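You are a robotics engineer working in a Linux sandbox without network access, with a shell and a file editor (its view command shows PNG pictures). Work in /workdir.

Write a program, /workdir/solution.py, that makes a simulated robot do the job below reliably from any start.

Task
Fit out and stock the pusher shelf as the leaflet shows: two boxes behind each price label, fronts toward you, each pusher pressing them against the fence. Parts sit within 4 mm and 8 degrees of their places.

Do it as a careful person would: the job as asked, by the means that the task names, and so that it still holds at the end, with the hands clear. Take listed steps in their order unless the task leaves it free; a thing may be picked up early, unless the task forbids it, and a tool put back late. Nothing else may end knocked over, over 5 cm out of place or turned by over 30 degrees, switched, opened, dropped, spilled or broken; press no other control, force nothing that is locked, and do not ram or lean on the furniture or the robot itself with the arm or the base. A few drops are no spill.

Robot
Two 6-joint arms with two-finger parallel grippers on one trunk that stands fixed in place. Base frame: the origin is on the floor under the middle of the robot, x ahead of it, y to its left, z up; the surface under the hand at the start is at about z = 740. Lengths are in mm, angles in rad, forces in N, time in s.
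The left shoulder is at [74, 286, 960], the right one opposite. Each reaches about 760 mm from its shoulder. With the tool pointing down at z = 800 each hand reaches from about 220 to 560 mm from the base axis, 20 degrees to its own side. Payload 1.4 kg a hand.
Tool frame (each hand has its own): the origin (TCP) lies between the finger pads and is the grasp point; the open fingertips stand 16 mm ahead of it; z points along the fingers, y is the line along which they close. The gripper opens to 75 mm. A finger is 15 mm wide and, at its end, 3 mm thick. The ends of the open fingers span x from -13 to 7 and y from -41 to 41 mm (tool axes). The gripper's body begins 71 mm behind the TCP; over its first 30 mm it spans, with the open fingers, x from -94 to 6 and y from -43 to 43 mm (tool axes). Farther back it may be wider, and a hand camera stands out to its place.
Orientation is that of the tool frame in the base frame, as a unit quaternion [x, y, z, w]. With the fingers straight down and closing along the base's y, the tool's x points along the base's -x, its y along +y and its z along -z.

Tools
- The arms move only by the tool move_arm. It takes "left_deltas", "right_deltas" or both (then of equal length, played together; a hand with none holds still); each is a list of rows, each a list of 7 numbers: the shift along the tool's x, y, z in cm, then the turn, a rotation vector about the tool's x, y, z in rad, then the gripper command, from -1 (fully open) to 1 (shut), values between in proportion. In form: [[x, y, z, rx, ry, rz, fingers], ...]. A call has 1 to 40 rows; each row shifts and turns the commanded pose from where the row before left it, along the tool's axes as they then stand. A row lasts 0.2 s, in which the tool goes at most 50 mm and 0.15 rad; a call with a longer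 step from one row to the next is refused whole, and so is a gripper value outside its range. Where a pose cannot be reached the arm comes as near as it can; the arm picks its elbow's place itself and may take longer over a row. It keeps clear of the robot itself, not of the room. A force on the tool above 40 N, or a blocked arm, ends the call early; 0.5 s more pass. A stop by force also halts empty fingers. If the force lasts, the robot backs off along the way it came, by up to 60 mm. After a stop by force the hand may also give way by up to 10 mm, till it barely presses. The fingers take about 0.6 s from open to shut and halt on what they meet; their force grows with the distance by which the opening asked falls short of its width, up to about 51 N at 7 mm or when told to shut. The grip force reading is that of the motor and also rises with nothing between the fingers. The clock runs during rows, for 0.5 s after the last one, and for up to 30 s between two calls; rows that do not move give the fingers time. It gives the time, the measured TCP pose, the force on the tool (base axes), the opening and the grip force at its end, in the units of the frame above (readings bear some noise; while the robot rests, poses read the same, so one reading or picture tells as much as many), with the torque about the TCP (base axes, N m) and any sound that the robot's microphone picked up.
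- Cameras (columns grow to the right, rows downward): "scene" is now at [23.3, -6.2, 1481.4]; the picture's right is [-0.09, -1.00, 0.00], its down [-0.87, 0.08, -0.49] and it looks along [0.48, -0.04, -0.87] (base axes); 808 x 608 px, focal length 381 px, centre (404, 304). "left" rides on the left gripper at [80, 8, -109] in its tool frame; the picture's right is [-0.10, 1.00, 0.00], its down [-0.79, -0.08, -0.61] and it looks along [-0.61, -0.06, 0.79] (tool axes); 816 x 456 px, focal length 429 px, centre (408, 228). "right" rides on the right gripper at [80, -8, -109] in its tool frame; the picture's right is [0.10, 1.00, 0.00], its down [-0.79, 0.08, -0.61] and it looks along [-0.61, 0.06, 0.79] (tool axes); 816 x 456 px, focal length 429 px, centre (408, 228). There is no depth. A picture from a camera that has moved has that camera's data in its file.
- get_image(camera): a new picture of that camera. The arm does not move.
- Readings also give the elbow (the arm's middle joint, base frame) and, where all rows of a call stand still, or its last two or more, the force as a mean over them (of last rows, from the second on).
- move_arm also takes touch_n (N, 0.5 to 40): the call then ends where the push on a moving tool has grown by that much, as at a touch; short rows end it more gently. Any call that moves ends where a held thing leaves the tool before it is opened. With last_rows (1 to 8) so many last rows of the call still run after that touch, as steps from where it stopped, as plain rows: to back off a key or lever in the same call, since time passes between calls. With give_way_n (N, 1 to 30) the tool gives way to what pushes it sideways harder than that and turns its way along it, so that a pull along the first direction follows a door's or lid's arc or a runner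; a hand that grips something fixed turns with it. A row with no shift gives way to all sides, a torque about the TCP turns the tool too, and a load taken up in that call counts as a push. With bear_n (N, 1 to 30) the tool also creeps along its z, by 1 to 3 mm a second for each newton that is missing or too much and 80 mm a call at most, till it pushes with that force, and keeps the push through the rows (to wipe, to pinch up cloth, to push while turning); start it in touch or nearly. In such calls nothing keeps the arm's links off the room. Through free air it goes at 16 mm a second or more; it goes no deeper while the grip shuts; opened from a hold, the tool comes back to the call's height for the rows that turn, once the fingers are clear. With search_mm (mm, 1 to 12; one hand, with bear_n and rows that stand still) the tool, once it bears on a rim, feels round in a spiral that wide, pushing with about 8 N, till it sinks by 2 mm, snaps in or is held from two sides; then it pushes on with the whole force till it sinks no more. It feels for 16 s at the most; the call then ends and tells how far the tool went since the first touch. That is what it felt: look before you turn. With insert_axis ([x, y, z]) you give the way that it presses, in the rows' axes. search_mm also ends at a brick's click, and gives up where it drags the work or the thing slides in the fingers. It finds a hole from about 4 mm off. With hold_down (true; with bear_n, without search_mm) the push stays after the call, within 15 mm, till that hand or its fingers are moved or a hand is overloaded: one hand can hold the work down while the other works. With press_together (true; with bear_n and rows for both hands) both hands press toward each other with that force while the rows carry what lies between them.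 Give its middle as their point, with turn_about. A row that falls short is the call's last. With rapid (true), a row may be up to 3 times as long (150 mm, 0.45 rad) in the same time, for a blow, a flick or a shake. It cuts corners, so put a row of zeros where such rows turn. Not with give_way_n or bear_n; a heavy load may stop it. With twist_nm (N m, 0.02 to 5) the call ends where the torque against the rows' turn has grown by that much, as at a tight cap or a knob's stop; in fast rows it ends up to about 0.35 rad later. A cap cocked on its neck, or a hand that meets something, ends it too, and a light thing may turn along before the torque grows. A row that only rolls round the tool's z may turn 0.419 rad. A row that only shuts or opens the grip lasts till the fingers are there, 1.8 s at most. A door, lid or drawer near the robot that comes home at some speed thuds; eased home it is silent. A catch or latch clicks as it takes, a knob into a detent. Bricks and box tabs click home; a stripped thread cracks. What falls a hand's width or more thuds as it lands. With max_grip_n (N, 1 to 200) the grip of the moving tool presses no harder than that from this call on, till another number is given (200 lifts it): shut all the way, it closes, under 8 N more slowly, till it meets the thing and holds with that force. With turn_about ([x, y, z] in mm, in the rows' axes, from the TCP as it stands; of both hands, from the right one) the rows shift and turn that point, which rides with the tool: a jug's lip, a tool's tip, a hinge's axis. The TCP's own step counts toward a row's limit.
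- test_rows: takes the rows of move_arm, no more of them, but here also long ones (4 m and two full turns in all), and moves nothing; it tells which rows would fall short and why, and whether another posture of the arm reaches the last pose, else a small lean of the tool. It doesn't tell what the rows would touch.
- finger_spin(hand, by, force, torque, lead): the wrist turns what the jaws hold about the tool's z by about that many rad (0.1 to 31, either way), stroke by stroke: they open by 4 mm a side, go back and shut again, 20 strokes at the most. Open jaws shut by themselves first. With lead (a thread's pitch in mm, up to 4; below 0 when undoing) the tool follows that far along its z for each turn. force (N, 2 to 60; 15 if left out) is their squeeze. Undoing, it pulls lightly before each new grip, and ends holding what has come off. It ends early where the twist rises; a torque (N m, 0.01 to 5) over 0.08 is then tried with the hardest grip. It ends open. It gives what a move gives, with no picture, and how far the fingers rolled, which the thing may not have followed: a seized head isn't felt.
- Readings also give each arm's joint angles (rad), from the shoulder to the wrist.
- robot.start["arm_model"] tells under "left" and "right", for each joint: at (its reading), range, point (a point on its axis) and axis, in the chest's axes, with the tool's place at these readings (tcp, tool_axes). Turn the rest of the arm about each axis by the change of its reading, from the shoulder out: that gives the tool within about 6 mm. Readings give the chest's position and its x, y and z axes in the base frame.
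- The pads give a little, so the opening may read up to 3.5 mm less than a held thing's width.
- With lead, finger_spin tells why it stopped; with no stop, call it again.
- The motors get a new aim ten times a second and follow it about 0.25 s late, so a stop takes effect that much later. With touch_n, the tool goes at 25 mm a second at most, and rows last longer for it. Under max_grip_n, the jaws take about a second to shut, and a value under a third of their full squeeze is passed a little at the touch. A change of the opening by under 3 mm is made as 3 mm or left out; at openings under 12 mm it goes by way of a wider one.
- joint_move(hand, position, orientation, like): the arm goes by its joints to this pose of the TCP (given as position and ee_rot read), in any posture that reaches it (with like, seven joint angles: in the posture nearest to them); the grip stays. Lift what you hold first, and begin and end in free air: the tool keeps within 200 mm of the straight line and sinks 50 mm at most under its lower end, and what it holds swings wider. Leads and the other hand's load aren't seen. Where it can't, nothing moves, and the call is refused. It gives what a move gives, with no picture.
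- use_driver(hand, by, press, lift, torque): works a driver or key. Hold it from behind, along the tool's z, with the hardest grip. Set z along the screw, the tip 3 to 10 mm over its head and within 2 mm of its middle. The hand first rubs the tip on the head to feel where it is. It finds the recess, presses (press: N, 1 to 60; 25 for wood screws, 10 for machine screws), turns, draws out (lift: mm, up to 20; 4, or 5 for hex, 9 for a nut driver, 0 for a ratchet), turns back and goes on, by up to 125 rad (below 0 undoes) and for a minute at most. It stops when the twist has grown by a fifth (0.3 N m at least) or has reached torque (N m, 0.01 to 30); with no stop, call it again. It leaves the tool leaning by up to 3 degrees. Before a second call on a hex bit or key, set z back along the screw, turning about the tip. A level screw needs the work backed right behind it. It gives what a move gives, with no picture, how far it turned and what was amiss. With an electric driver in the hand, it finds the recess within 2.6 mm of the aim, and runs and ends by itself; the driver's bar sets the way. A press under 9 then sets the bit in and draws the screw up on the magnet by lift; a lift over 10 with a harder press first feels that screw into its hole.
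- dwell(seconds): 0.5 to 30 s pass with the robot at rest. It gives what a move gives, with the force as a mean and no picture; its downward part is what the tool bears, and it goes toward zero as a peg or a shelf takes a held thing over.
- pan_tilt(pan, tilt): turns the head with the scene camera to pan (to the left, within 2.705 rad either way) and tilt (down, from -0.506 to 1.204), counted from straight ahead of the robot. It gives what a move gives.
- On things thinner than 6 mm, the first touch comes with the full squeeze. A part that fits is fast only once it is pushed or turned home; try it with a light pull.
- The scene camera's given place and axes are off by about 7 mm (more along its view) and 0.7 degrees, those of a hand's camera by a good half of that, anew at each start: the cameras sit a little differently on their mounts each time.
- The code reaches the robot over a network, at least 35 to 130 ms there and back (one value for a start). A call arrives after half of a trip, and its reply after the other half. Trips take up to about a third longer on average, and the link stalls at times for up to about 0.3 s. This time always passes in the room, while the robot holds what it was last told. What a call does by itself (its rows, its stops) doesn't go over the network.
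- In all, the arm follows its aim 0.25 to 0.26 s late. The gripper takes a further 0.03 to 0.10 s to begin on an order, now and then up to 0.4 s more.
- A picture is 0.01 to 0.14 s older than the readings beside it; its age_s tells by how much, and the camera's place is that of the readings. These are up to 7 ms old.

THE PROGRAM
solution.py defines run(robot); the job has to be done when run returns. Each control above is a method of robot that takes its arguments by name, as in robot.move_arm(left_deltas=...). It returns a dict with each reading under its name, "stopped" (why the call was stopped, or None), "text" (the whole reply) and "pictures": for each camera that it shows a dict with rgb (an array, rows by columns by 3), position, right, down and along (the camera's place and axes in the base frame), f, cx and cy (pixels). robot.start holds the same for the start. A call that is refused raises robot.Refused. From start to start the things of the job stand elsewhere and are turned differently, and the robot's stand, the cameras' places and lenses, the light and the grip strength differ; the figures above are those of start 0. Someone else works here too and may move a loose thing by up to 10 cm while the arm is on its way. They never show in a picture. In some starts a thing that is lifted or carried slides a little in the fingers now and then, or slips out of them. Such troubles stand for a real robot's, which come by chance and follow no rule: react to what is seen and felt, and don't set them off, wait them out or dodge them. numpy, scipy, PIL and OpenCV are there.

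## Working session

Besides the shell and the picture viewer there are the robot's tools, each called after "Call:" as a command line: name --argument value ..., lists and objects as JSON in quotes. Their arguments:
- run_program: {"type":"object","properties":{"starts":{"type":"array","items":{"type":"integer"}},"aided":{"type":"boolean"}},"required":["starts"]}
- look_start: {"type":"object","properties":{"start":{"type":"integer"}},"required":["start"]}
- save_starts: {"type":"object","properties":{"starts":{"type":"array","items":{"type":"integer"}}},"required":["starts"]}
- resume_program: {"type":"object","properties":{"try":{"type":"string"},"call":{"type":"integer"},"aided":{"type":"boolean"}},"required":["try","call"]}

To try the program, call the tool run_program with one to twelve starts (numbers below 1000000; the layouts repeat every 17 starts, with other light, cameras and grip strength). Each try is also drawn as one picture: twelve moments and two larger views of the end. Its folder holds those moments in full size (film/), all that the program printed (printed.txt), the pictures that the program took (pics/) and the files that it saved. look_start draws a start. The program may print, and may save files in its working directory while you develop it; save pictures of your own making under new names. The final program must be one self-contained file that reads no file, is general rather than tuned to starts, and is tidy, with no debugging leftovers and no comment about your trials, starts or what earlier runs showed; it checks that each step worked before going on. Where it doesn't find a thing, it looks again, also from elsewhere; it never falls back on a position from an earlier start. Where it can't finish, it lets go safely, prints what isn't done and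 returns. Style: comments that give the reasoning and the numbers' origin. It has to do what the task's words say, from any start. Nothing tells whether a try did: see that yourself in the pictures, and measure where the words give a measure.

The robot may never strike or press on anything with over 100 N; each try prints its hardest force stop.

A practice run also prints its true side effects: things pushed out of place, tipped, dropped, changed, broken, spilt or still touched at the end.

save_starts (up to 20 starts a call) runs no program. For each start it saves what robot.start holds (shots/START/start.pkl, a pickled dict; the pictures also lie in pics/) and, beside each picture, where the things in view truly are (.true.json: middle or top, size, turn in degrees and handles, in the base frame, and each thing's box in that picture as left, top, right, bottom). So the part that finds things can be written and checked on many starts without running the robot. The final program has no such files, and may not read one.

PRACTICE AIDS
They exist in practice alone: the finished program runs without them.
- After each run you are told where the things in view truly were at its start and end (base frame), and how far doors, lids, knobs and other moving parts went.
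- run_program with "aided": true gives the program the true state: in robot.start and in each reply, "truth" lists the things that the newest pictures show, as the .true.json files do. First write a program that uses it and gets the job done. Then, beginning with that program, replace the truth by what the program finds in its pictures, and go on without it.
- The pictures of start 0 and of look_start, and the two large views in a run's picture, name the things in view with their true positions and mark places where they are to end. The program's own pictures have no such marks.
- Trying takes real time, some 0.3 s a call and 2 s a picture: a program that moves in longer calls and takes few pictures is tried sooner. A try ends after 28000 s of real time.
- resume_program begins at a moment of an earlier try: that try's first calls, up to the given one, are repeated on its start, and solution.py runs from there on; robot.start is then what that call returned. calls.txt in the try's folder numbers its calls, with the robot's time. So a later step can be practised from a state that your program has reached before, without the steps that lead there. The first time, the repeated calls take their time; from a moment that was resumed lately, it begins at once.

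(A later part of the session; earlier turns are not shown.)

```bash
cd /workdir; dev/bak.sh rescue_wip; sed -n 298,352p src/g_job.py; cat src/f_finding.py
```

```text
            arm.settle(at(along, aside, rim + 4), 0.6, 0.2, 2)
            self.glide(arm, at(along, aside, min(rim - 15, -1)), step=5)
            note("peck", along, aside, entry.ends().ravel())
            if entry.entered()[0]:
                break
            odds[np.abs(asides - entry.ends()[0, 1]) < 1.1] *= 0.2
            strays.append(entry.ends()[0, 1] - aside)
            arm.relax()
        check(entry.entered()[0], f"the {kind} did not find its way in")
        # The end stays pressed down meanwhile, or it climbs the wall that it is pushed against.
        # If it stops short of where the seat should end, it may only have stuck.
        along, aside, _ = entry.ends()[0]
        for _ in range(2):
            aim = max(along, 0) + 10
            self.glide(arm, at(aim, aside, min(rim - 12, 2)), step=4)
            note("slid", entry.ends().ravel())
            along = entry.ends()[0, 0]
            if 0.25 < along < aim - 5:
                break
        check(along < aim - 5, f"the {kind} did not meet the end of its seat")
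        along += 2
        self.glide(arm, at(along, aside, -2, True), step=2)
        note("down", entry.ends().ravel())
        # If the other end has caught on the rim, work it in: along, to and fro sideways, and down.
        for _ in range(2):
            if entry.ends()[:, 2].max() > 3.5:
                self.glide(arm, *(at(along, aside, -3, True, yaw) for yaw in (1.5, -1.5, 0)), step=2)
                note("pushed", entry.ends().ravel())
        # With one end in a slot it can't fall over, and a look tells more about the other end than
        # the readings do. The strip would fall off its rib, so it has to be in with both.
        _, asides, ups = entry.ends().T
        trailing = ups[1] < rim if entry.inward > 0 else entry.entered()[1] and abs(asides.mean()) < 4.5
        check(entry.entered()[0] and trailing, f"the {kind} did not go down")

    def watch(self, arm):
        """Look at the held thing. To make up for a wide swing, the hand would have to lean onto its neighbours."""
        self.sight(arm)
        check(not arm.swung, f"the {arm.held.kind} has swung round in the fingers")

    def lower_box(self, arm, stop):
        """Lower a box between two dividers, which leave it 5 mm: one end first, then over to that
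        side, level, and back to the middle. A box that catches turns in the fingers, which the
        readings don't show, so the camera watches."""
        entry, kind, off = Entry(arm, stop.T), arm.held.kind, 0
        at, rim = entry.at, entry.rim
        for _ in range(4):
            self.glide(arm, at(off - 8, 0, rim + 12), step=12)
            self.creep(arm, at(off - 8, 0, rim - 12))
            self.watch(arm)
            note("peck", off - 8, 0, entry.ends().ravel())
            if entry.entered()[0]:
                self.creep(arm, at(off + 3, 0, rim - 11), 2)
                self.creep(arm, at(off + 3, 0, rim - 15, True), 2)
                self.watch(arm)
                note("levelled", entry.ends().ravel())


# ------------------------------------------------------------------ finding things

KIT = {"strip": 1, "rose": 2, "tea": 2, "plaster": 2, "fence": 1, "divider": 4}    # plainest first
FOUND = 0.38                                    # real things rate 0.42 to 0.8, clutter up to 0.36
UNMOVED = 0.1                                   # bonus of the place at which a thing was before

# Logarithms of red and of blue over green, measured against the table's colour.
TINTS = {"grey": (0, 0), "shelf": (-0.055, 0.08), "fence": (-0.07, 0.02), "pusher": (0.66, -0.9),
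         "rose": (0.19, 0.1), "tea": (-0.155, -0.21), "plaster": (-0.13, 0.17), "strip": (-0.7, -0.88)}


def tint(rgb):
    log = np.log(np.maximum(rgb, 3))
    return log[..., [0, 2]] - log[..., 1:2]


@functools.cache
def edge_samples(kind):
    """Points on a shape's edges, with the edge's direction and the normals of the two faces that
    meet there. Short edges get more than their share, since they tell where a long thing ends."""
    rows = []
    for solid in SHAPES[kind].solids:
        part = Shape([solid])
        for a, b in part.corners[part.edges]:
            faces = part.planes[np.abs(part.planes @ np.c_[np.r_[a, 1], np.r_[b, 1]]).max(1) < 1e-3, :3]
            count = int(np.sqrt(np.linalg.norm(b - a)) / 1.6)
            rows += [(a + (b - a) * (k + 0.5) / count, b - a, *faces[:2]) for k in range(count)]
    return tuple(np.array(column, np.float32) for column in zip(*rows))


class Finder:
    """Searches a picture, of about 2 mm a pixel, for things that stand on the table."""

    def __init__(self, view):
        self.view, self.field = view, view.edge_field(0.8)
        view.hidden[[0, -1]] = view.hidden[:, [0, -1]] = True   # stands for all outside the picture
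        self.grid = np.indices(view.size).T.reshape(-1, 2)
        x, y, _ = view.on_level(self.grid, TABLE).T
        ahead = (np.abs(x - 480) < 220) & (np.abs(y) < 500) & ~view.hidden.ravel()     # mostly table
        tints = tint(cv2.GaussianBlur(view.image, (0, 0), 0.8))
        tints -= np.median(tints.reshape(-1, 2)[ahead], 0)
        nearest = np.argmin([((tints - np.float32(t)) ** 2).sum(-1) for t in TINTS.values()], 0)
        self.tinted = {kind: (nearest == k) & ~view.hidden for k, kind in enumerate(TINTS)}
        self.tinted["divider"] = self.tinted["leaflet"] = nearest <= 2
        self.tinted |= {"fallen " + item: self.tinted[item] for item in KIT}

    def lookup(self, image, uv):
        u, v = np.moveaxis((uv + 0.5).astype(int).clip(0, self.view.size - 1), -1, 0)
        return image[v, u]

    def colour_share(self, kind, poses, taken):
        """How much of a thing has its colour at each pose. Dividers are as grey as the table; for
        them the table beside the foot is looked at too, which rules out the table's edge and legs."""
        across, up = {"fence": ([0], [0.6]), "divider": ([-2.5, 0, 2.5], [0, 1])}.get(kind, ([-0.6, 0.6], [1]))
        points = block(np.linspace(-0.9, 0.9, 7), across, up) * SHAPES[kind].high
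        uv = self.view.pixels(put_all(poses, points))
        shown = ~self.lookup(self.view.hidden, uv)
        right = self.lookup(self.tinted[kind] | (taken & (kind == "divider")), uv)
        return (right & shown).sum(1) / np.maximum(shown.sum(1), 0.7 * len(points))

    def edge_share(self, kind, poses, taken):
        """How well a thing's edges show at each pose, leaving out the pixels already taken."""
        X, along, *faces = edge_samples(kind)
        M = (inv(self.view.T) @ poses).astype(np.float32)
        P, along = put_all(M, X), along @ np.swapaxes(M[:, :3, :3], 1, 2)
        eye = inv(M)[:, :3, 3]
        facing = np.maximum(*(eye @ n.T - (n * X).sum(1) for n in faces)) > 0
        flat = P[..., :2] / np.maximum(P[..., 2:], 1)
        uv, tangent = self.view.centre + self.view.f * flat, along[..., :2] - flat * along[..., 2:]
        strength = -(self.lookup(self.field, uv) * doubled(tangent)).sum(-1) / ((tangent ** 2).sum(-1) + 1)
        counted = facing & ~self.lookup(taken, uv)
        return (strength * counted).sum(1) / np.maximum(counted.sum(1), 0.7 * facing.sum(1))

    def proposals(self, kind, taken, inside):
        """Poses at which an edge in the picture is the middle of one of the thing's top edges."""
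        shape = SHAPES[kind]
        near = cv2.dilate(self.tinted[kind].astype(np.uint8), np.ones((5, 5))) > 0
        at = self.grid[((np.linalg.norm(self.field, axis=2) > 0.3) & near & ~taken).ravel()]
        angle = np.arctan2(*self.lookup(self.field, at).T[::-1]) / 2
        a, b = (self.view.on_level(at + k * np.c_[-np.sin(angle), np.cos(angle)], TABLE + shape.high[2])
                for k in (0, 1))
        lines = standing(a[:, 0], a[:, 1], np.arctan2(*(b - a).T[1::-1]) % np.pi - np.pi)[inside(a)]
        sides = shape.corners[shape.corners[:, 2] == shape.high[2], 1]
        offsets = (sides.min(), sides.max()) if np.ptp(sides) > 5 else [sides.mean()]
        return np.vstack([lines @ turn(2, k * 3.5 / shape.high[0]) @ shift(y=-offset)
                          for k in range(-3, 4) for offset in offsets])

    def rate(self, thing, known, taken):
        """Fit a thing to the picture, and rate it by its edges and its colour."""
        view, camera = self.view, (self.view.T, self.view.C)
        thing.C, view.C = spread((6, 3, 0), (0, 0, 3)), spread(0.3, 0.05)
        match = fit(view, [thing], known + [thing], (2, 1.2, 0.7))[0][0]
        view.T, view.C = camera
        edges, colour = (share(thing.kind, thing.T[None], taken)[0] for share in (self.edge_share, self.colour_share))
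        return np.sqrt(max(match * edges * colour, 0))

    def search(self, kind, known, inside, earlier=()):
        """The rating of the best place for one more thing of this kind, and the thing there.
        `inside` tells at which points it may stand. One of the `earlier` things may come back,
        with a bonus for being where it was."""
        view, tips = self.view, np.outer([-1, 1], [SHAPES[kind].high[0], 0, 0])
        taken = view.hidden | view.cover(solids_of(known), 1)
        poses = self.proposals(kind, taken, inside)
        colours = in_parts(lambda part: self.colour_share(kind, part, taken), poses)
        poses, colours = poses[colours > 0.4], colours[colours > 0.4]
        scores = colours ** 2 * in_parts(lambda part: self.edge_share(kind, part, taken), poses)
        found = [(self.rate(Thing(kind, old.T), known, taken) + UNMOVED, old) for old in earlier]
        for _ in range(min(len(poses), 6)):
            thing = Thing(kind, poses[scores.argmax()])
            scores[np.abs(put_all(poses, tips) - put(thing.T, tips)).max((1, 2)) < 9] = -1
            found.append((self.rate(thing, known, taken), thing))
        return max(found, key=lambda rated: rated[0], default=(0.0, None))

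    def shelf(self):
        """The shelf, from its three orange pushers, or None. A wooden floor has their colour too."""
        _, _, stats, centres = cv2.connectedComponentsWithStats(
            cv2.morphologyEx(self.tinted["pusher"].astype(np.uint8), cv2.MORPH_OPEN, np.ones((5, 5))))
        points = self.view.on_level(centres[1:][np.argsort(-stats[1:, cv2.CC_STAT_AREA])], TABLE + 58)
        points = points[(np.abs(points[:, :2] - [480, 0]) < [230, 450]).all(1)][:12]
        ys = np.array(list(LANES.values()))
        for left, middle, right in itertools.permutations(points, 3):
            T = standing(*middle[:2], np.arctan2(*(left - right)[1::-1]) - np.pi / 2) @ shift(-PUSHER_X, -ys[1])
            if np.abs(put(T, block([PUSHER_X], ys, [58])) - [left, middle, right]).max() < 12:
                shelf = Thing("shelf", T)
                if locate(self.view, shelf, [shelf], 12, 3)[0] > 0.45:
                    return Thing("shelf", shelf.T)
        return None

    def pusher_travel(self, rest):
        """How far back a pusher stands from its pose at rest, or None if it is hidden. Seen from
        the front, the top of its plate is the last orange along its track."""
        travels = np.arange(-10, PUSHER_LOCK + 20)
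        tops = put_all(rest @ shift(travels), block([0], (-10, 0, 10), [SHAPES["pusher"].high[2]]))
        orange = self.lookup(self.tinted["pusher"], self.view.pixels(tops)).mean(1) > 0.5
        return float(np.clip(travels[orange].max() - 3, 0, PUSHER_LOCK)) if orange.sum() > 1 else None


def facing(view, thing, things):
    """1 if the thing's front is where its pose has it, -1 if opposite, 0 if this picture can't tell."""
    def shown(x, y, z):
        points = put(thing.T, block(x, y, z))
        uv = view.pixels(points)
        seen = view.shows(uv) & (view.cast(uv, things)[0] > put(inv(view.T), points)[:, 2] - 2)
        return sample(view.image, uv), seen

    (long, half, top), eye = thing.shape.high, put(inv(thing.T), view.T[:3, 3])
    side = np.sign(eye[1])
    if thing.kind in ("divider", "fence"):                      # alike on both sides
        return 1
    if thing.kind == "plaster":
        # Both faces bear the same print, but the name on the lid stands 3.5 mm behind the middle.
        x = np.linspace(-0.65, 0.65, 40) * long
        (back, a), (front, b) = (shown(x, s * np.arange(2.5, 8), [top]) for s in (1, -1))
        if (a & b).sum() < 60:
            return 0
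        darker = np.log(front[a & b].mean() / back[a & b].mean())
        return np.sign(darker) if abs(darker) > 0.06 else 0
    if abs(eye[1]) - half < 0.23 * np.linalg.norm(eye):         # print fades at a glancing angle
        return 0
    if thing.kind == "fallen strip":
        # The groove for the rib is a dark line along its foot.
        colours, seen = shown(np.linspace(-0.9, 0.9, 60) * long, [side * half], np.array([0.15, 0.5, 0.85]) * top)
        if seen.mean() < 0.3:
            return 0
        low, middle, high = np.median(np.log(colours[:, 1] + 3).reshape(-1, 3)[seen.reshape(-1, 3).any(1)], 0)
        note("   groove", side, min(low, high) - middle)
        return -side if min(low, high) - middle > 0.08 else side
    if thing.kind != thing.item:
        # The bar code on a box's foot is 16 mm high, the name on its lid 10 mm at the most.
        z = np.arange(4, top - 3)
        colours, seen = shown(np.arange(-24, 25), [side * half], z)
        if seen.mean() < 0.9:
            return 0
        stripes = np.linalg.norm(np.diff(np.log(colours + 3).reshape(-1, len(z), 3), axis=0), axis=2).mean(0)
        note("   foot", thing.kind, side, (stripes > stripes.max() / 2).sum())
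        return -side if (stripes > stripes.max() / 2).sum() > 13 else side
    if thing.kind == "strip":
        # Three white labels lie on its green front, one before each lane.
        x = side * (np.array(list(LANES.values()))[:, None] + np.linspace(-16, 16, 9)).ravel()
        (label, a), (green, b) = (shown(x + d, [side * half], (10, 14, 18)) for d in (0, side * 50))
        if (a & b).sum() < 20:
            return 0
        whiter = (tint(label) - tint(green))[a & b, 1].mean()
        return -side if whiter > 0.3 else side if whiter < 0.1 else 0
    # A soap box has bold print in front and small print behind. In blots of 2.5 to 7 mm the
    # brightness varies by 7 to 18 % on the one and by up to 3 % on the other.
    x = np.arange(7 - long, long - 7)
    colours, seen = shown(x, [side * half], np.arange(7, top - 7))
    seen = binary_erosion(seen.reshape(len(x), -1), iterations=7, border_value=1)
    if seen.sum() < 1200:
        return 0
    light = np.log(colours.mean(1) + 3).reshape(seen.shape) * seen
    fine, coarse = (gaussian_filter(light, mm)[seen] / gaussian_filter(1.0 * seen, mm)[seen] for mm in (2.5, 7))
    bold = np.std(fine - coarse)
    return -side if bold > 0.055 else side if bold < 0.04 else 0


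def seating(view, thing, things, rim):
    """1 if a part sits in the seat that its pose gives, -1 if an end is still up on the rim (the
    pose then follows it), 0 if this picture can't tell."""
    seat, camera, results = thing.T, (view.T, view.C), []
    for a, b in itertools.product((0, rim), repeat=2):
        view.T, view.C = camera
        thing.T = seat @ shift(z=(a + b) / 2) @ turn(1, (a - b) / (2 * thing.shape.high[0]))
        thing.C = spread((2, 0.7, 0.7), (1, 0.2, 0.3))
        match, count = fit(view, [thing], things, (2, 1.2, 0.7))
        results.append((match[0] * (count[0] > 60), thing.T))
    view.T, view.C = camera
    seated, raised = results[0], max(results[1:], key=lambda r: r[0])
    note("   seating", np.array([r[0] for r in results]))
    sure = abs(seated[0] - raised[0]) > 0.08 and max(seated[0], raised[0]) > 0.45
    thing.T = raised[1] if sure and raised[0] > seated[0] else seat
    return np.sign(seated[0] - raised[0]) * sure


class World:
    """What is known of the things on the table."""

    def __init__(self, finder):
        self.shelf = finder.shelf()
        check(self.shelf, "the shelf is not in sight")
        self.pushers, self.parts = {lane: Thing("pusher", self.pusher_at(lane, 0)) for lane in LANES}, []
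        rating, self.leaflet = finder.search("leaflet", [self.shelf], lambda p: self.within(p, 250, 550, 300))
        check(rating > FOUND, "the leaflet is not in sight")
        self.ground = put(self.shelf.T, self.shelf.shape.corners)[:, :2]    # points known to lie on the table

    @property
    def things(self):
        return [self.shelf, self.leaflet, *self.pushers.values(), *self.parts]

    def solids(self, without=None):
        return STAND + solids_of(t for t in self.things if t is not without)

    def within(self, points, near, far, aside):
        x, y, _ = put(inv(self.shelf.T), points).T
        return (near < x) & (x < far) & (np.abs(y) < aside)

    def travel(self, lane):
        """How far a lane's pusher stands back from its rest."""
        return (inv(self.shelf.T) @ self.pushers[lane].T)[0, 3] - PUSHER_X

    def pusher_at(self, lane, travel):
        return self.shelf.T @ shift(PUSHER_X + travel, LANES[lane])

    def boxes_in(self, lane):
        """The boxes that stand in a lane, from the back to the front."""
        return sorted((t for t in self.parts if t.home and t.kind == lane), key=lambda t: -t.T[0, 3])

    def close_up(self, lane):
        """Move a lane's boxes as far forward as its pusher must have pushed them."""
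        limit = PUSHER_X + self.travel(lane) + SHAPES["pusher"].low[0]
        for box in self.boxes_in(lane):
            x, y = (inv(self.shelf.T) @ box.T)[:2, 3]
            if x > limit - box.shape.high[1]:
                x = limit - box.shape.high[1]
                box.T = self.shelf.T @ standing(x, y, -np.pi / 2, DECK)
            limit = x - box.shape.high[1]

    def missing(self):
        return list((collections.Counter(KIT) - collections.Counter(t.item for t in self.parts)).elements())

    def refine(self, view, used, wanted=None, reach=9):
        """Fit the camera and these things together, the wanted one after a search within `reach`.
        Returns each thing's match and number of points."""
        before = {t: t.T for t in used}
        if wanted:
            locate(view, wanted, self.things, reach, reach / 2.5)
            before[wanted] = wanted.T if reach > 9 else before[wanted]
        for t in used:
            t.C = (None if t is self.shelf else spread((1.5, 0.3, 0), 0) if t.kind == "pusher" else
                   spread(1, (1.5, 0.3, 0.5)) if t.home else
                   spread((4, 4, 0), (0, 0, 2)) / (9 if t.inspected and t is not wanted else 1))
        found = dict(zip(used, zip(*fit(view, used, self.things, expected=before))))
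        for t, (match, count) in found.items():
            # What sits in a seat or on a track is better known from that than from a picture.
            if t.kind == "pusher" or (t.home and t.kind not in LANES) or match < 0.34 or count < 30:
                t.T = before[t]
        return found

    def find_missing(self, finder, earlier=()):
        """Search a picture for the parts that are not accounted for."""
        def search(kind):
            return finder.search(kind, self.things, lambda p: self.within(p, -260, 320, 640),
                                 [t for t in earlier if t.kind == kind and t not in self.parts])

        for item in self.missing():
            rating, thing = search(item)
            note("   found", item, rating, thing in earlier)
            if "fallen " + item in SHAPES and (rating < FOUND + UNMOVED or thing not in earlier):
                rating, thing = max((rating, thing), search("fallen " + item), key=lambda rated: rated[0])
                note("   or", thing and thing.kind, rating)
            if rating > FOUND:
                self.parts.append(thing)

    def check_stance(self, view, thing):
        """From above, the strip looks much the same standing and lying. Keep what fits a hand's picture better."""
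        rival = Thing("fallen strip" if thing.kind == "strip" else "strip", thing.T)
        match, count = locate(view, rival, [t for t in self.things if t is not thing] + [rival], 25, 5)
        note("   stance", thing.kind, *view.found[thing], match, count)
        if match > view.found[thing][0] + 0.05:
            thing.become(rival.kind, rival.T)
            view.found[thing] = match, count

    def check_front(self, view, thing):
        """Turn a thing's pose round if its print shows it to be wrong. Returns what `facing` does."""
        sign = facing(view, thing, self.things)
        if sign < 0:
            thing.T = thing.T @ turn(2, np.pi)
        return sign

    def survey(self, finder):
        """Bring everything up to date from a picture of the head camera."""
        earlier, self.parts = [t for t in self.parts if not t.on_shelf], [t for t in self.parts if t.on_shelf]
        for lane, pusher in self.pushers.items():
            travel = finder.pusher_travel(self.pusher_at(lane, 0))
            if travel is not None:
                pusher.T = self.pusher_at(lane, PUSHER_LOCK if travel > PUSHER_LOCK - 8 else travel * (travel > 8))
            self.close_up(lane)
        self.find_missing(finder, earlier)
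        self.refine(finder.view, self.things)
        # What this picture doesn't show is still in the way until a closer look says otherwise.
        for thing in earlier:
            if thing not in self.parts and thing.item in self.missing():
                thing.inspected = False
                self.parts.append(thing)

    def note_ground(self, thing):
        ground = np.vstack([self.ground, put(thing.T, thing.shape.corners)[:, :2]])
        self.ground = ground[ConvexHull(ground).vertices]
```

```bash
cd /workdir; cat src/e_planning.py
```

```text
# ------------------------------------------------------------------ room to move

TIGHT, ROOMY, WIDE = 1, 6, 14                   # clearances: the least, the wanted, and in travel


def skin(solids, gap=7):
    """Points along the edges of eight-cornered solids, and more thinly over their faces."""
    points = []
    for corners in solids:
        cube = corners.reshape(2, 2, 2, 3)
        counts = [int(np.linalg.norm(np.diff(cube, axis=k), axis=-1).max() / gap) + 1 for k in range(3)]
        index = np.indices(np.add(counts, 1)).reshape(3, -1).T
        outer = ((index == 0) | (index == counts)).sum(1)
        share = (index / counts)[(outer > 1) | ((outer == 1) & ((index % 3 == 0).sum(1) > 1))]
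        weights = np.stack([1 - share, share], -1)
        points.append(np.einsum("ni,nj,nk,ijkc->nc", *weights.swapaxes(0, 1), cube))
    return np.vstack(points)


@functools.cache
def hand_points(opening):
    return skin(hand_solids(opening))


@functools.cache
def own_points(kind):
    return skin([block(*zip(s.min(0), s.max(0))) for s in SHAPES[kind].solids])


def solids_of(things):
    return [put(t.T, s) for t in things for s in t.shape.solids]


class Relief:
    """Heights of solids that stand on the table, grown by a clearance. What is clear of them
    can also rise straight up."""

    CORNER, CELLS = np.array([-100, -850]), np.array([1100, 1700])      # a cell is 1 mm wide

    def __init__(self, solids):
        height = np.full(self.CELLS, TABLE, np.float32)
        for corners in solids:
            cells = self.cells(corners)
            low, high = cells.min(0), cells.max(0) + 1
            inside = cv2.fillConvexPoly(np.zeros(high - low, np.uint8),
                                        cv2.convexHull((cells - low)[:, ::-1].astype(np.int32)), 1) > 0
            faces = ConvexHull(corners).equations
            faces = faces[faces[:, 2] > 0.3]
            xy = self.CORNER + low + np.argwhere(inside)
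            top = (-(xy @ faces[:, :2].T + faces[:, 3]) / faces[:, 2]).min(1)
            patch = height[low[0]:high[0], low[1]:high[1]]
            patch[inside] = np.maximum(patch[inside], top)
        self.heights = {c: cv2.dilate(height, np.ones((2 * c + 1,) * 2)) for c in (TIGHT, ROOMY, WIDE)}

    def cells(self, points):
        return (points[..., :2] - self.CORNER + 0.5).astype(int).clip(0, self.CELLS - 1)

    def gap(self, T, points, clearance=TIGHT):
        """For each pose, how high the lowest of its points stays above the relief."""
        P = put_all(T, points)
        at = self.cells(P)
        return (P[..., 2] - self.heights[clearance][at[..., 0], at[..., 1]]).min(-1)


# The robot's own stand: its plate, the post of the head and the feet of the arms.
STAND = [block((-80, 160), (-425, 425), (TABLE, 895)), block((-80, 0), (-45, 45), (TABLE, 1500))]
STAND += [block((0, 125), (300 * s - 60, 300 * s + 60), (TABLE, 1000)) for s in (-1, 1)]


def detours(arm, q):
    """Postures above q by which a move can leave it or come to it."""
    T = links(arm.side, q)[3]
    out = T[:3, 3] * [1, 1, 0] - [60, 300 * arm.side, 0]
    out /= np.linalg.norm(out)
    found = [q]
    for up in (40, 90, 160):
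        for back in (0, 15, 35, 60, 100, -40):
            raised = solve_joints(arm.side, pose(np.array([0, 0, up]) - back * out) @ T)
            if joint_room(raised) > 0.03:
                found.append(raised)
                break
    return found + [q - [0, angle, 0, 0, 0, 0] for angle in (0.2, 0.45)]


def outside(ground, points):
    """How far points lie outside the part of the table that is known to be there."""
    rim = ConvexHull(ground).equations
    return (points[..., :2] @ rim[:, :2].T + rim[:, 2]).max(-1)


def course(arm, a, b):
    """Closely spaced postures from a to b. Going evenly in the joints stays within their ranges,
    but takes a held thing round in a bow and tilts it, so that goes straight where it can."""
    shares = np.linspace(0, 1, int(np.abs(b - a).sum() / 0.03) + 2)
    even = a + (b - a) * shares[:, None]
    if not arm.held:
        return even
    T = links(arm.side, even)[3] @ arm.grip
    ends, yaws = T[[0, -1]], np.unwrap(yaw_of(T))[[0, -1]]
    leans = turn(2, -yaws) @ pose(R=ends[:, :3, :3])
    line = np.c_[1 - shares, shares] @ np.c_[ends[:, :3, 3], yaws]
    T = pose(line[:, :3]) @ turn(2, line[:, 3]) @ np.array([blend(*leans, share) for share in shares])
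    straight = solve_joints(arm.side, T @ inv(arm.grip))
    possible = joint_room(straight).min() > min(joint_room(even).min() - 0.01, 0.03)
    return straight if possible and np.abs(np.diff(straight, axis=0)).max() < 0.1 else even


def route(arm, goal, points, relief, ground):
    """Courses that take the points of hand and load to the goal posture, or None. Only near its
    two ends may the way come closer to things than the wide clearance. If it can be done, a held
    thing stays upright and above the table: should it slip out, it then lands there on its foot."""
    ends = np.array([arm.true_links(q)[3] for q in (arm.q, goal)])
    # Where the hand now is, it may well seem to touch what it has just left; it must not get deeper.
    least = min(relief.gap(ends[0], points) - 1, 0)

    def clear(a, b):
        T = arm.true_links(course(arm, a, b))[3]
        far = np.minimum(*(np.abs((T - end)[:, :2]).dot([150, 150, 150, 1]).max(1) for end in ends)) > 25
        return ((relief.gap(T, points) > (least if a is arm.q else 0)).all()
                and (relief.gap(T[far], points, WIDE) > (30 if arm.held else WIDE)).all())

    def cost(way):
        length = np.linalg.norm(np.diff(way, axis=0), axis=1).sum()
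        if not arm.held:
            return length
        T = arm.true_links(np.vstack([course(arm, a, b) for a, b in zip(way, way[1:])]))[3] @ arm.grip
        return length + max(outside(ground, T[:, :3, 3]).max(), 0) / 10 + 30 * (1 - T[:, 2, 2].min())

    starts = [q for q in detours(arm, arm.q) if clear(arm.q, q)]
    goals = [q for q in detours(arm, goal) if clear(q, goal)]
    ways = []
    for a, b in itertools.product(starts, goals):
        # Half way it may pass higher, or farther from the stand, where a long thing has room to turn.
        half = (a + b) / 2
        outward = solve_joints(arm.side, shift(x=100) @ links(arm.side, half)[3])
        ways += [[a, *middle, b] for middle in ([], [half - [0, 0.3, 0, 0, 0, 0]], [outward])]
    for way in sorted(ways, key=lambda way: cost([arm.q, *way, goal])):
        if joint_room(np.array(way)).min() > -0.02 and all(map(clear, way, way[1:])):
            return [course(arm, a, b) for a, b in zip([arm.q] + way, way + [goal]) if a is not b]
    return None


def looks_at(arm, target, distances):
    """Reachable tool poses whose camera has the target in the part of its picture that the
    fingers leave free."""
    ray = arm.mount[:3, :3] @ [0, -0.27, 0.96]
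    T = np.array([pose(target) @ turn(2, yaw * DEG) @ turn(1, -tilt * DEG) @ turn(0, roll * DEG) @ DOWN
                  @ pose(-arm.mount[:3, 3] - distance * ray)
                  for yaw in range(-180, 180, 20) for tilt in (-20, 0, 15, 30)
                  for roll in (-30, -15, 0, 15, 30) for distance in distances])
    return T[arm.room(T) > 0.1]


# ------------------------------------------------------------------ choosing grips

# Ways to pinch: quarter turns from closing across the thickness, the width between the pads,
# offsets along the thing, and the height of the TCP. Fence and strip are taken high, so that the
# fingertips stay above the shelf's walls and the fingers' thick part above the dividers.
# A soap box swings in the fingers unless it is held over its middle.
PINCHES = {
    "divider": [(0, 2.9, (0, 25, 50), 49)],
    "fence": [(0, 3.6, range(0, 100, 10), 44)],
    "strip": [(0, 10.8, range(0, 100, 15), 30)],
    "fallen strip": [(0, 30, (30, 45, 60), 18.5)],
    "rose": [(0, 42, (0,), 66)],
    "tea": [(0, 42, (0,), 66)],
    "plaster": [(0, 40, (0, 12), 74), (1, 66, (0,), 76)],
}
PICK_PLAY = (26, 14, 5)                         # by how much the fingers open beyond the width
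RISE = 45                                       # lifts the fingertips clear of any of these things
RELAY_COST = 6                                  # of setting a thing down on the way, as against awkward grips
CROSSING_COST = 4.5                             # of reaching over the middle lane, whose boxes hide the shelf
TIP = 15                                        # from the TCP to the fingertips

# A fallen box is too wide for the fingers, but a fingertip that presses on the edge above its foot
# and draws outward levers it up. Pressed more than 9 mm from the edge, it slides instead. The way of
# the tip, inward and up from that edge: above, 12 N deep for the soft arm, outward, and away.
TIPPING = [(7, 8), (7, -28), (-35, -30), (-60, -20)]


class Grip:
    """The tool's pose in a thing's axes as it takes hold (`take`) and once the thing lies flat
    between the pads (`T`). The two differ for a slanted pinch, which lengthens the reach: it has
    one pad over a top edge and the other fingertip against a face."""

    def __init__(self, kind, quarters, width, offset, height, tilt, slant=0):
        top = SHAPES[kind].high[2]
        self.width, self.tilt, self.slant, self.depth = width, tilt, slant, top - height + TIP - 0.55 * abs(slant)
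        self.edge = turn(2, quarters * np.pi / 2) @ shift(offset, np.sign(slant) * width / 2, top)
        self.take, self.T, self.span = self.pose_at(slant), self.pose_at(0), self.span_at(slant)
        self.release = max(width + (8 if width > 20 else 4), 13)     # the gripper skips narrower ones
        self.cost = (offset / (12 if kind in LANES else 45)) ** 2 + (tilt / 30) ** 2 + abs(slant) / 4 + quarters % 2

    def span_at(self, slant):
        return (self.width + self.depth * np.sin(np.abs(slant) * DEG)) / np.cos(slant * DEG)

    def pose_at(self, slant):
        between = shift(0, -np.sign(self.slant) * self.span_at(slant) / 2, TIP - self.depth)
        return self.edge @ turn(0, slant * DEG) @ between @ turn(1, -self.tilt * DEG) @ DOWN

    def held_at(self, opening):
        """The tool's pose on the thing; the opening tells how much of a slant is left."""
        slants = np.linspace(0, self.slant, 36)
        return self.pose_at(slants[np.abs(self.span_at(slants) - opening).argmin()])


@functools.cache
def grips_for(kind, awkward=False):
    """Awkward grips, slanted or off the middle, only serve to bring a box to a better place."""
    slants, shares = ((0, 10, 15, 20, 25, 30, 35, 40), (0.35, 0.7)) if awkward else ((0,), ())

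    def both_ways(values):
        return sorted({s * v for v in values for s in (-1, 1)})

    return [Grip(kind, quarters + half, width, offset, height, tilt, slant)
            for quarters, width, offsets, height in PINCHES[kind] for half in (0, 2)
            for offset in both_ways([*offsets, *np.multiply(shares, SHAPES[kind].high[quarters])])
            for tilt in (-30, -25, -20, -10, 0, 10, 20, 30, 40, 50) for slant in both_ways(slants)]


def hover(arm, T, rise, astride=False):
    """Tool poses above T, and the lean (degrees) that they need to stay in reach, or inf.
    Fingers that are astride a thing have to come and go in the plane of their pads."""
    leans = np.array([0, 6, 12, 18])
    T = T[..., None, :, :]
    up = [0, 0, 1] - astride * T[..., :3, 1] * T[..., 2:3, 1]
    up *= rise / np.linalg.norm(up, axis=-1, keepdims=True)
    above = pose(T[..., :3, 3] + up, (turn(1, -leans * DEG) @ T)[..., :3, :3])
    reached = arm.room(above) > 0.05
    first = reached.argmax(-1)
    return (np.take_along_axis(above, first[..., None, None, None], -3)[..., 0, :, :],
            np.where(reached.any(-1), leans[first], np.inf))


class Stop:
    """A pose T at which a thing is left; the hand comes to it from `rise` above and `beyond`
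    farther from the robot. A box is slid on from there to `end`. `side` tells which arm should serve it."""

    def __init__(self, T, rise=RISE, beyond=0, cost=0.0, exact=False, end=None, side=0, crossing=CROSSING_COST):
        self.T, self.rise, self.beyond, self.exact, self.end = T, rise, beyond, exact, end
        self.costs = {name: cost + (crossing if side == -SIDE[name] else 0) for name in SIDE}


def reach_costs(arm, poses, holds, rise, exact=False, astride=False):
    """Cost of each tool pose on a thing (columns) at each pose of it (rows); inf where out of reach."""
    T = poses[:, None] @ np.array(holds)
    room = arm.room(T)
    cost = np.full(room.shape, np.inf)
    ok = room > 0.06
    cost[ok] = 0.15 / room[ok] + hover(arm, T[ok], rise, astride)[1] * (1000 if exact else 0.15)
    return np.where(cost < 100, cost, np.inf)


class Planner:
    """Finds how to bring one thing to a goal among the others, by way of the table if it has to
    change hands or be turned further than a wrist can."""

    def __init__(self, arms, thing, others, ground):
        self.arms, self.thing, self.ground = arms, thing, ground
        self.others, self.itself = Relief(others), Relief(solids_of([thing]))

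    def access(self, arm, T, rise, opening, astride=False):
        """Cost of the closeness to other things on the way down to T; inf if the hand touches."""
        above = hover(arm, T, rise, astride)[0]
        way, points = np.array([blend(T, above, k) for k in (0, 0.3, 0.6, 1)]), hand_points(round(opening))
        if self.others.gap(way, points).min() < 2:
            return np.inf
        return 2 * (self.others.gap(way, points, ROOMY).min() < 10)

    def opening(self, arm, grip):
        """The widest opening with which the hand gets astride the thing and nothing else, and its cost."""
        T = self.thing.T @ grip.take
        for k, play in enumerate(PICK_PLAY):
            opening = min(grip.span + play, 75)
            # The widest is worth having only if it leaves a few mm to other things too.
            shutting = [hand_points(round(width)) for width in np.arange(grip.span + 3, opening + 9 * (k == 0), 5)]
            if self.itself.gap(T, hand_points(round(opening))) > 2 and all(self.others.gap(T, p) > 0 for p in shutting):
                cost = self.access(arm, T, RISE, opening, True) + k ** 4
                if cost < np.inf:
                    return opening, cost
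        return 0, np.inf

    def leaving(self, arm, grip, stop):
        """Cost of letting go at a stop."""
        if self.itself.gap(self.thing.T @ grip.T, hand_points(60)) < 2:
            return np.inf
        return self.access(arm, stop.T @ grip.T, stop.rise, grip.release)

    def ways(self, grips, stops=None):
        """The cheapest (cost, arm, grip, stop) to let go at one of the stops; without stops, to
        take the thing where it is."""
        found, holds = [], [g.T if stops else g.take for g in grips]
        places = stops or [Stop(self.thing.T)]
        for arm in self.arms:
            costs = np.vstack([reach_costs(arm, s.T[None], holds, s.rise, s.exact, not stops) + s.costs[arm.name]
                               for s in places])
            costs += [g.cost + arm.mishaps[g] for g in grips]
            done = set()
            for k in np.argsort(costs, None)[:np.isfinite(costs).sum()]:
                stop, grip = places[k // len(grips)], grips[k % len(grips)]
                if grip not in done and len(done) < 200:
                    extra = self.leaving(arm, grip, stop) if stops else self.opening(arm, grip)[1]
                    if extra < np.inf:
                        found.append((costs.flat[k] + extra, arm, grip, stop))
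                        done.add(grip)
        return sorted(found, key=lambda way: way[0])

    def spots(self):
        """Free poses on the part of the table that is known to be there."""
        low, high = self.ground.min(0), self.ground.max(0)
        T = standing(*np.mgrid[low[0]:high[0]:22, low[1]:high[1]:40, 0:2 * np.pi:np.pi / 8].reshape(3, -1))
        shape = self.thing.shape
        foot = block(*zip(shape.low[:2], shape.high[:2]), [0])
        T = T[outside(self.ground, put_all(T, foot)).max(1) < 0]
        base = skin([block(*zip(shape.low[:2] - 8, shape.high[:2] + 8), (0, 1))])
        return T[in_parts(lambda part: self.others.gap(part, base, ROOMY), T) > -1]

    def resting_place(self, arm, hold, wish):
        """A stop on the table near the wished pose for the thing as it is held, or None."""
        spots = np.vstack([wish[None], self.spots()])
        costs = reach_costs(arm, spots, [hold], RISE)[:, 0] + np.abs(spots - wish)[:, :2].dot([1, 1, 0, 0.02]).sum(1)
        for k in np.argsort(costs)[:min(np.isfinite(costs).sum(), 500)]:
            if self.access(arm, spots[k] @ hold, RISE, arm.release) < np.inf:
                return Stop(spots[k])
        return None

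    def first_leg(self, goals, limit):
        """The cost of getting to one of the goals, and the hand, grip and stop of the first carry
        toward it, or None. No way by the table is sought that would cost more than the limit."""
        grips = grips_for(self.thing.kind)
        takes, gives = self.ways(grips), self.ways(grips, goals)
        if not takes and self.thing.kind in LANES:
            takes = self.ways(grips_for(self.thing.kind, awkward=True))
        direct = [(a[0] + b[0], *b[1:]) for a in takes for b in gives if a[1:3] == b[1:3]]
        best = min(direct, key=lambda way: way[0], default=None)
        limit = min(limit, best[0]) if best else limit
        if takes and gives and limit > takes[0][0] + gives[0][0] + RELAY_COST:
            return self.relay(takes, gives, limit) or best
        return best

    def relay(self, takes, gives, limit):
        """The cost, hand and grip among `takes`, and the spot on the table, that best lead on to `gives`."""
        spots = self.spots()
        legs = [np.hstack([reach_costs(way[1], spots, [way[2].T], RISE) + way[0] for way in ways[:60]])
                for ways in (takes, gives)]
        # Clearance is dear to work out, so it is added only for the pair that looks best so far.
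        checked = [np.zeros(leg.shape, bool) for leg in legs]
        for _ in range(1500):
            total = legs[0].min(1) + legs[1].min(1) + RELAY_COST
            if not len(total) or total.min() >= limit:
                break
            at = total.argmin()
            pair = [leg[at].argmin() for leg in legs]
            if all(c[at, k] for c, k in zip(checked, pair)):
                return total[at], *takes[pair[0]][1:3], Stop(spots[at])
            for leg, c, k, ways in zip(legs, checked, pair, (takes, gives)):
                if not c[at, k]:
                    _, arm, grip, _ = ways[k]
                    leg[at, k] += self.access(arm, spots[at] @ grip.T, RISE, min(grip.width + PICK_PLAY[0], 75))
                    c[at, k] = True
        return None

    def shove(self, distance, overrun, fixed):
        """The hand and the two tool poses between which its shut fingers move a pusher by this
        distance along its track, or None. The fingertips reach 20 mm down its plate. The soft arm
        has to be sent beyond the mark, and springs on by up to `overrun` when the pusher gives.
        `fixed` is the relief without the boxes that go along with the pusher."""
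        lean, aside, roll = np.mgrid[0:51:7, -60:61:15, -105:106:35].reshape(3, -1) * DEG
        T = self.thing.T @ shift(z=74) @ turn(1, -lean) @ turn(0, aside) @ turn(2, roll) @ DOWN @ shift(z=-TIP)
        points, backs, sign = hand_points(0), np.arange(6, 44, 2), np.sign(distance)
        clear = np.array([self.itself.gap(shift(-sign * b) @ T, points, ROOMY) > 0 for b in backs])
        back = backs[clear.argmax(0)]
        starts = shift(-sign * back) @ T
        ends = shift(distance + sign * ROOMY) @ starts
        # The farther back the tips have to stay, the more of a ramp the finger is to the plate's edge.
        costs = np.where(clear.any(0), back / 4 + 2 * (lean ** 2 + aside ** 2), np.inf)
        found = []
        for arm in self.arms:
            reach = costs + np.maximum(*(reach_costs(arm, poses, [pose()], 35)[:, 0]
                                         for poses in (starts, shift(overrun) @ ends)))
            for k in np.argsort(reach)[:min(np.isfinite(reach).sum(), 150)]:
                way = np.array([blend(starts[k], ends[k], share) for share in np.linspace(0, 1, 12)])
                if self.others.gap(way, points, ROOMY).min() > 4:
                    found.append((reach[k], arm, starts[k], ends[k]))
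                    break
                if self.others.gap(way[0], points) > 1 and fixed.gap(way, points).min() > 1:
                    touching = (self.others.gap(way, points) < 1).sum()
                    found.append((reach[k] + 5 + touching, arm, starts[k], ends[k]))
        return min(found, key=lambda way: way[0])[1:] if found else None

    def stroke(self, T, path, yaws):
        """The hand, and its poses in the axes of a fallen thing at T, that take the tip of the shut
        fingers along a path, or None. They turn their thin side toward the yaw, and lean that way."""
        yaw, lean, aside, roll = np.transpose([*itertools.product(yaws, range(0, 41, 10), range(-45, 46, 15), (0, 180))])
        hands = turn(2, yaw * DEG) @ turn(0, lean * DEG) @ turn(1, aside * DEG) @ turn(2, roll * DEG)
        ways = pose(path) @ (hands @ DOWN @ shift(z=-TIP))[:, None]
        costs = np.array([np.max([reach_costs(arm, poses, [pose()], RISE)[:, 0] for poses in (T @ ways).swapaxes(0, 1)], 0)
                          for arm in self.arms]) + ((lean - 25) / 15) ** 2 + (aside / 30) ** 2
        for k in np.argsort(costs, None)[:np.isfinite(costs).sum()]:
            if self.others.gap(T @ ways[k % len(ways)], hand_points(0), ROOMY).min() > 2:
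                return self.arms[k // len(ways)], ways[k % len(ways)]
        return None

    def tipping(self, T):
        """The stroke that tips a box, which lies at T, back on its foot, or None."""
        shape = self.thing.shape
        upright = T @ shift(y=shape.low[1]) @ turn(0, np.pi / 2) @ shift(y=shape.high[1] + 5)
        if self.others.gap(upright, own_points(self.thing.kind)) < 0:
            return None
        return self.stroke(T, [(0, shape.low[1] + inward, shape.high[2] + up) for inward, up in TIPPING], [0])

    def dragging(self):
        """The stroke that drags a fallen thing by its middle to the nearest place where there is
        room to stand it up, or None. A fingertip holds better on it than it does on the table."""
        thing, top = self.thing, self.thing.shape.high[2]
        points = own_points(thing.kind)
        core = points - 4 * np.sign(points) * [1, 1, 0]         # it may be touching something
        for distance, angle in itertools.product(range(30, 240, 25), np.arange(16) * np.pi / 8):
            along = np.array([np.cos(angle), np.sin(angle), 0])
            path = np.linspace(0, distance, 10)[:, None] * along
            T = thing.T @ pose(path)
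            if (outside(self.ground, T[-1, :3, 3]) < 0 and self.others.gap(T, core).min() > -1
                    and self.others.gap(T[-1], points, WIDE) > -1 and (thing.item == "strip" or self.tipping(T[-1]))
                    and (found := self.stroke(thing.T, path[::3] + [0, 0, top], (0, 90, 180, 270)))):
                # The soft arm presses with about 6 N when sent 16 mm too deep, and then trails by as much.
                arm, way = found
                return arm, pose([[0, 0, 8], [0, 0, -16], 16 * along - [0, 0, 16]]) @ way[[0, 0, -1]]
        return None


def meetings():
    """Where a hand may hold a fallen strip out to the other: above the pushers, midway between the
    arms, and with its top edge raised half way toward the other hand. Both can reach all of these."""
    return [Stop(standing(340, 0, (90 + side * yaw) * DEG, 890) @ turn(0, np.pi / 4), 0, side=side, crossing=np.inf)
            for side in SIDE.values() for yaw in (30, 60, 90, 120)]


def seat_goals(shelf, kind, y=0):
    """Where a part sits in the shelf. Dividers and the fence fit either way round. Each is brought
    down on the side of its seat that is away from the pushers, which stand only 3 mm from the fence."""
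    x, yaws, beyond = {"divider": (POCKET_X, (0, 180), 8), "fence": (FENCE_X, (-90, 90), -14),
                       "strip": (RIB_X, (-90,), -5)}[kind]
    return [Stop(shelf.T @ standing(x, y, yaw * DEG, FLOOR), 30, beyond, exact=True) for yaw in yaws]


def lane_goals(shelf, kind, front):
    """Where a box may be lowered into its lane, to end with its front at x = front. At the end of
    the arm's reach it leans toward the robot, far less than the 24 degrees at which it would tip.
    It then ends farther back, where it is in the way of the finger that frees the pusher."""
    half, height = SHAPES[kind].high[1:]

    def at(back, lean):
        front_edge = shelf.T @ shift(front + back, LANES[kind], DECK)
        return front_edge @ turn(1, -lean * DEG) @ standing(half, 0, -np.pi / 2, 0)

    places = [(gap + height * np.sin(lean * DEG), lean) for lean in (0, 4, 8, 12, 15) for gap in (0, 4, 9, 17)]
    side = {"rose": 1, "tea": 0, "plaster": -1}[kind]
    return [Stop(at(back, lean), 64, 0, (back / 10) ** 2 + lean / 6, True, at(0, 0), side) for back, lean in places]
```

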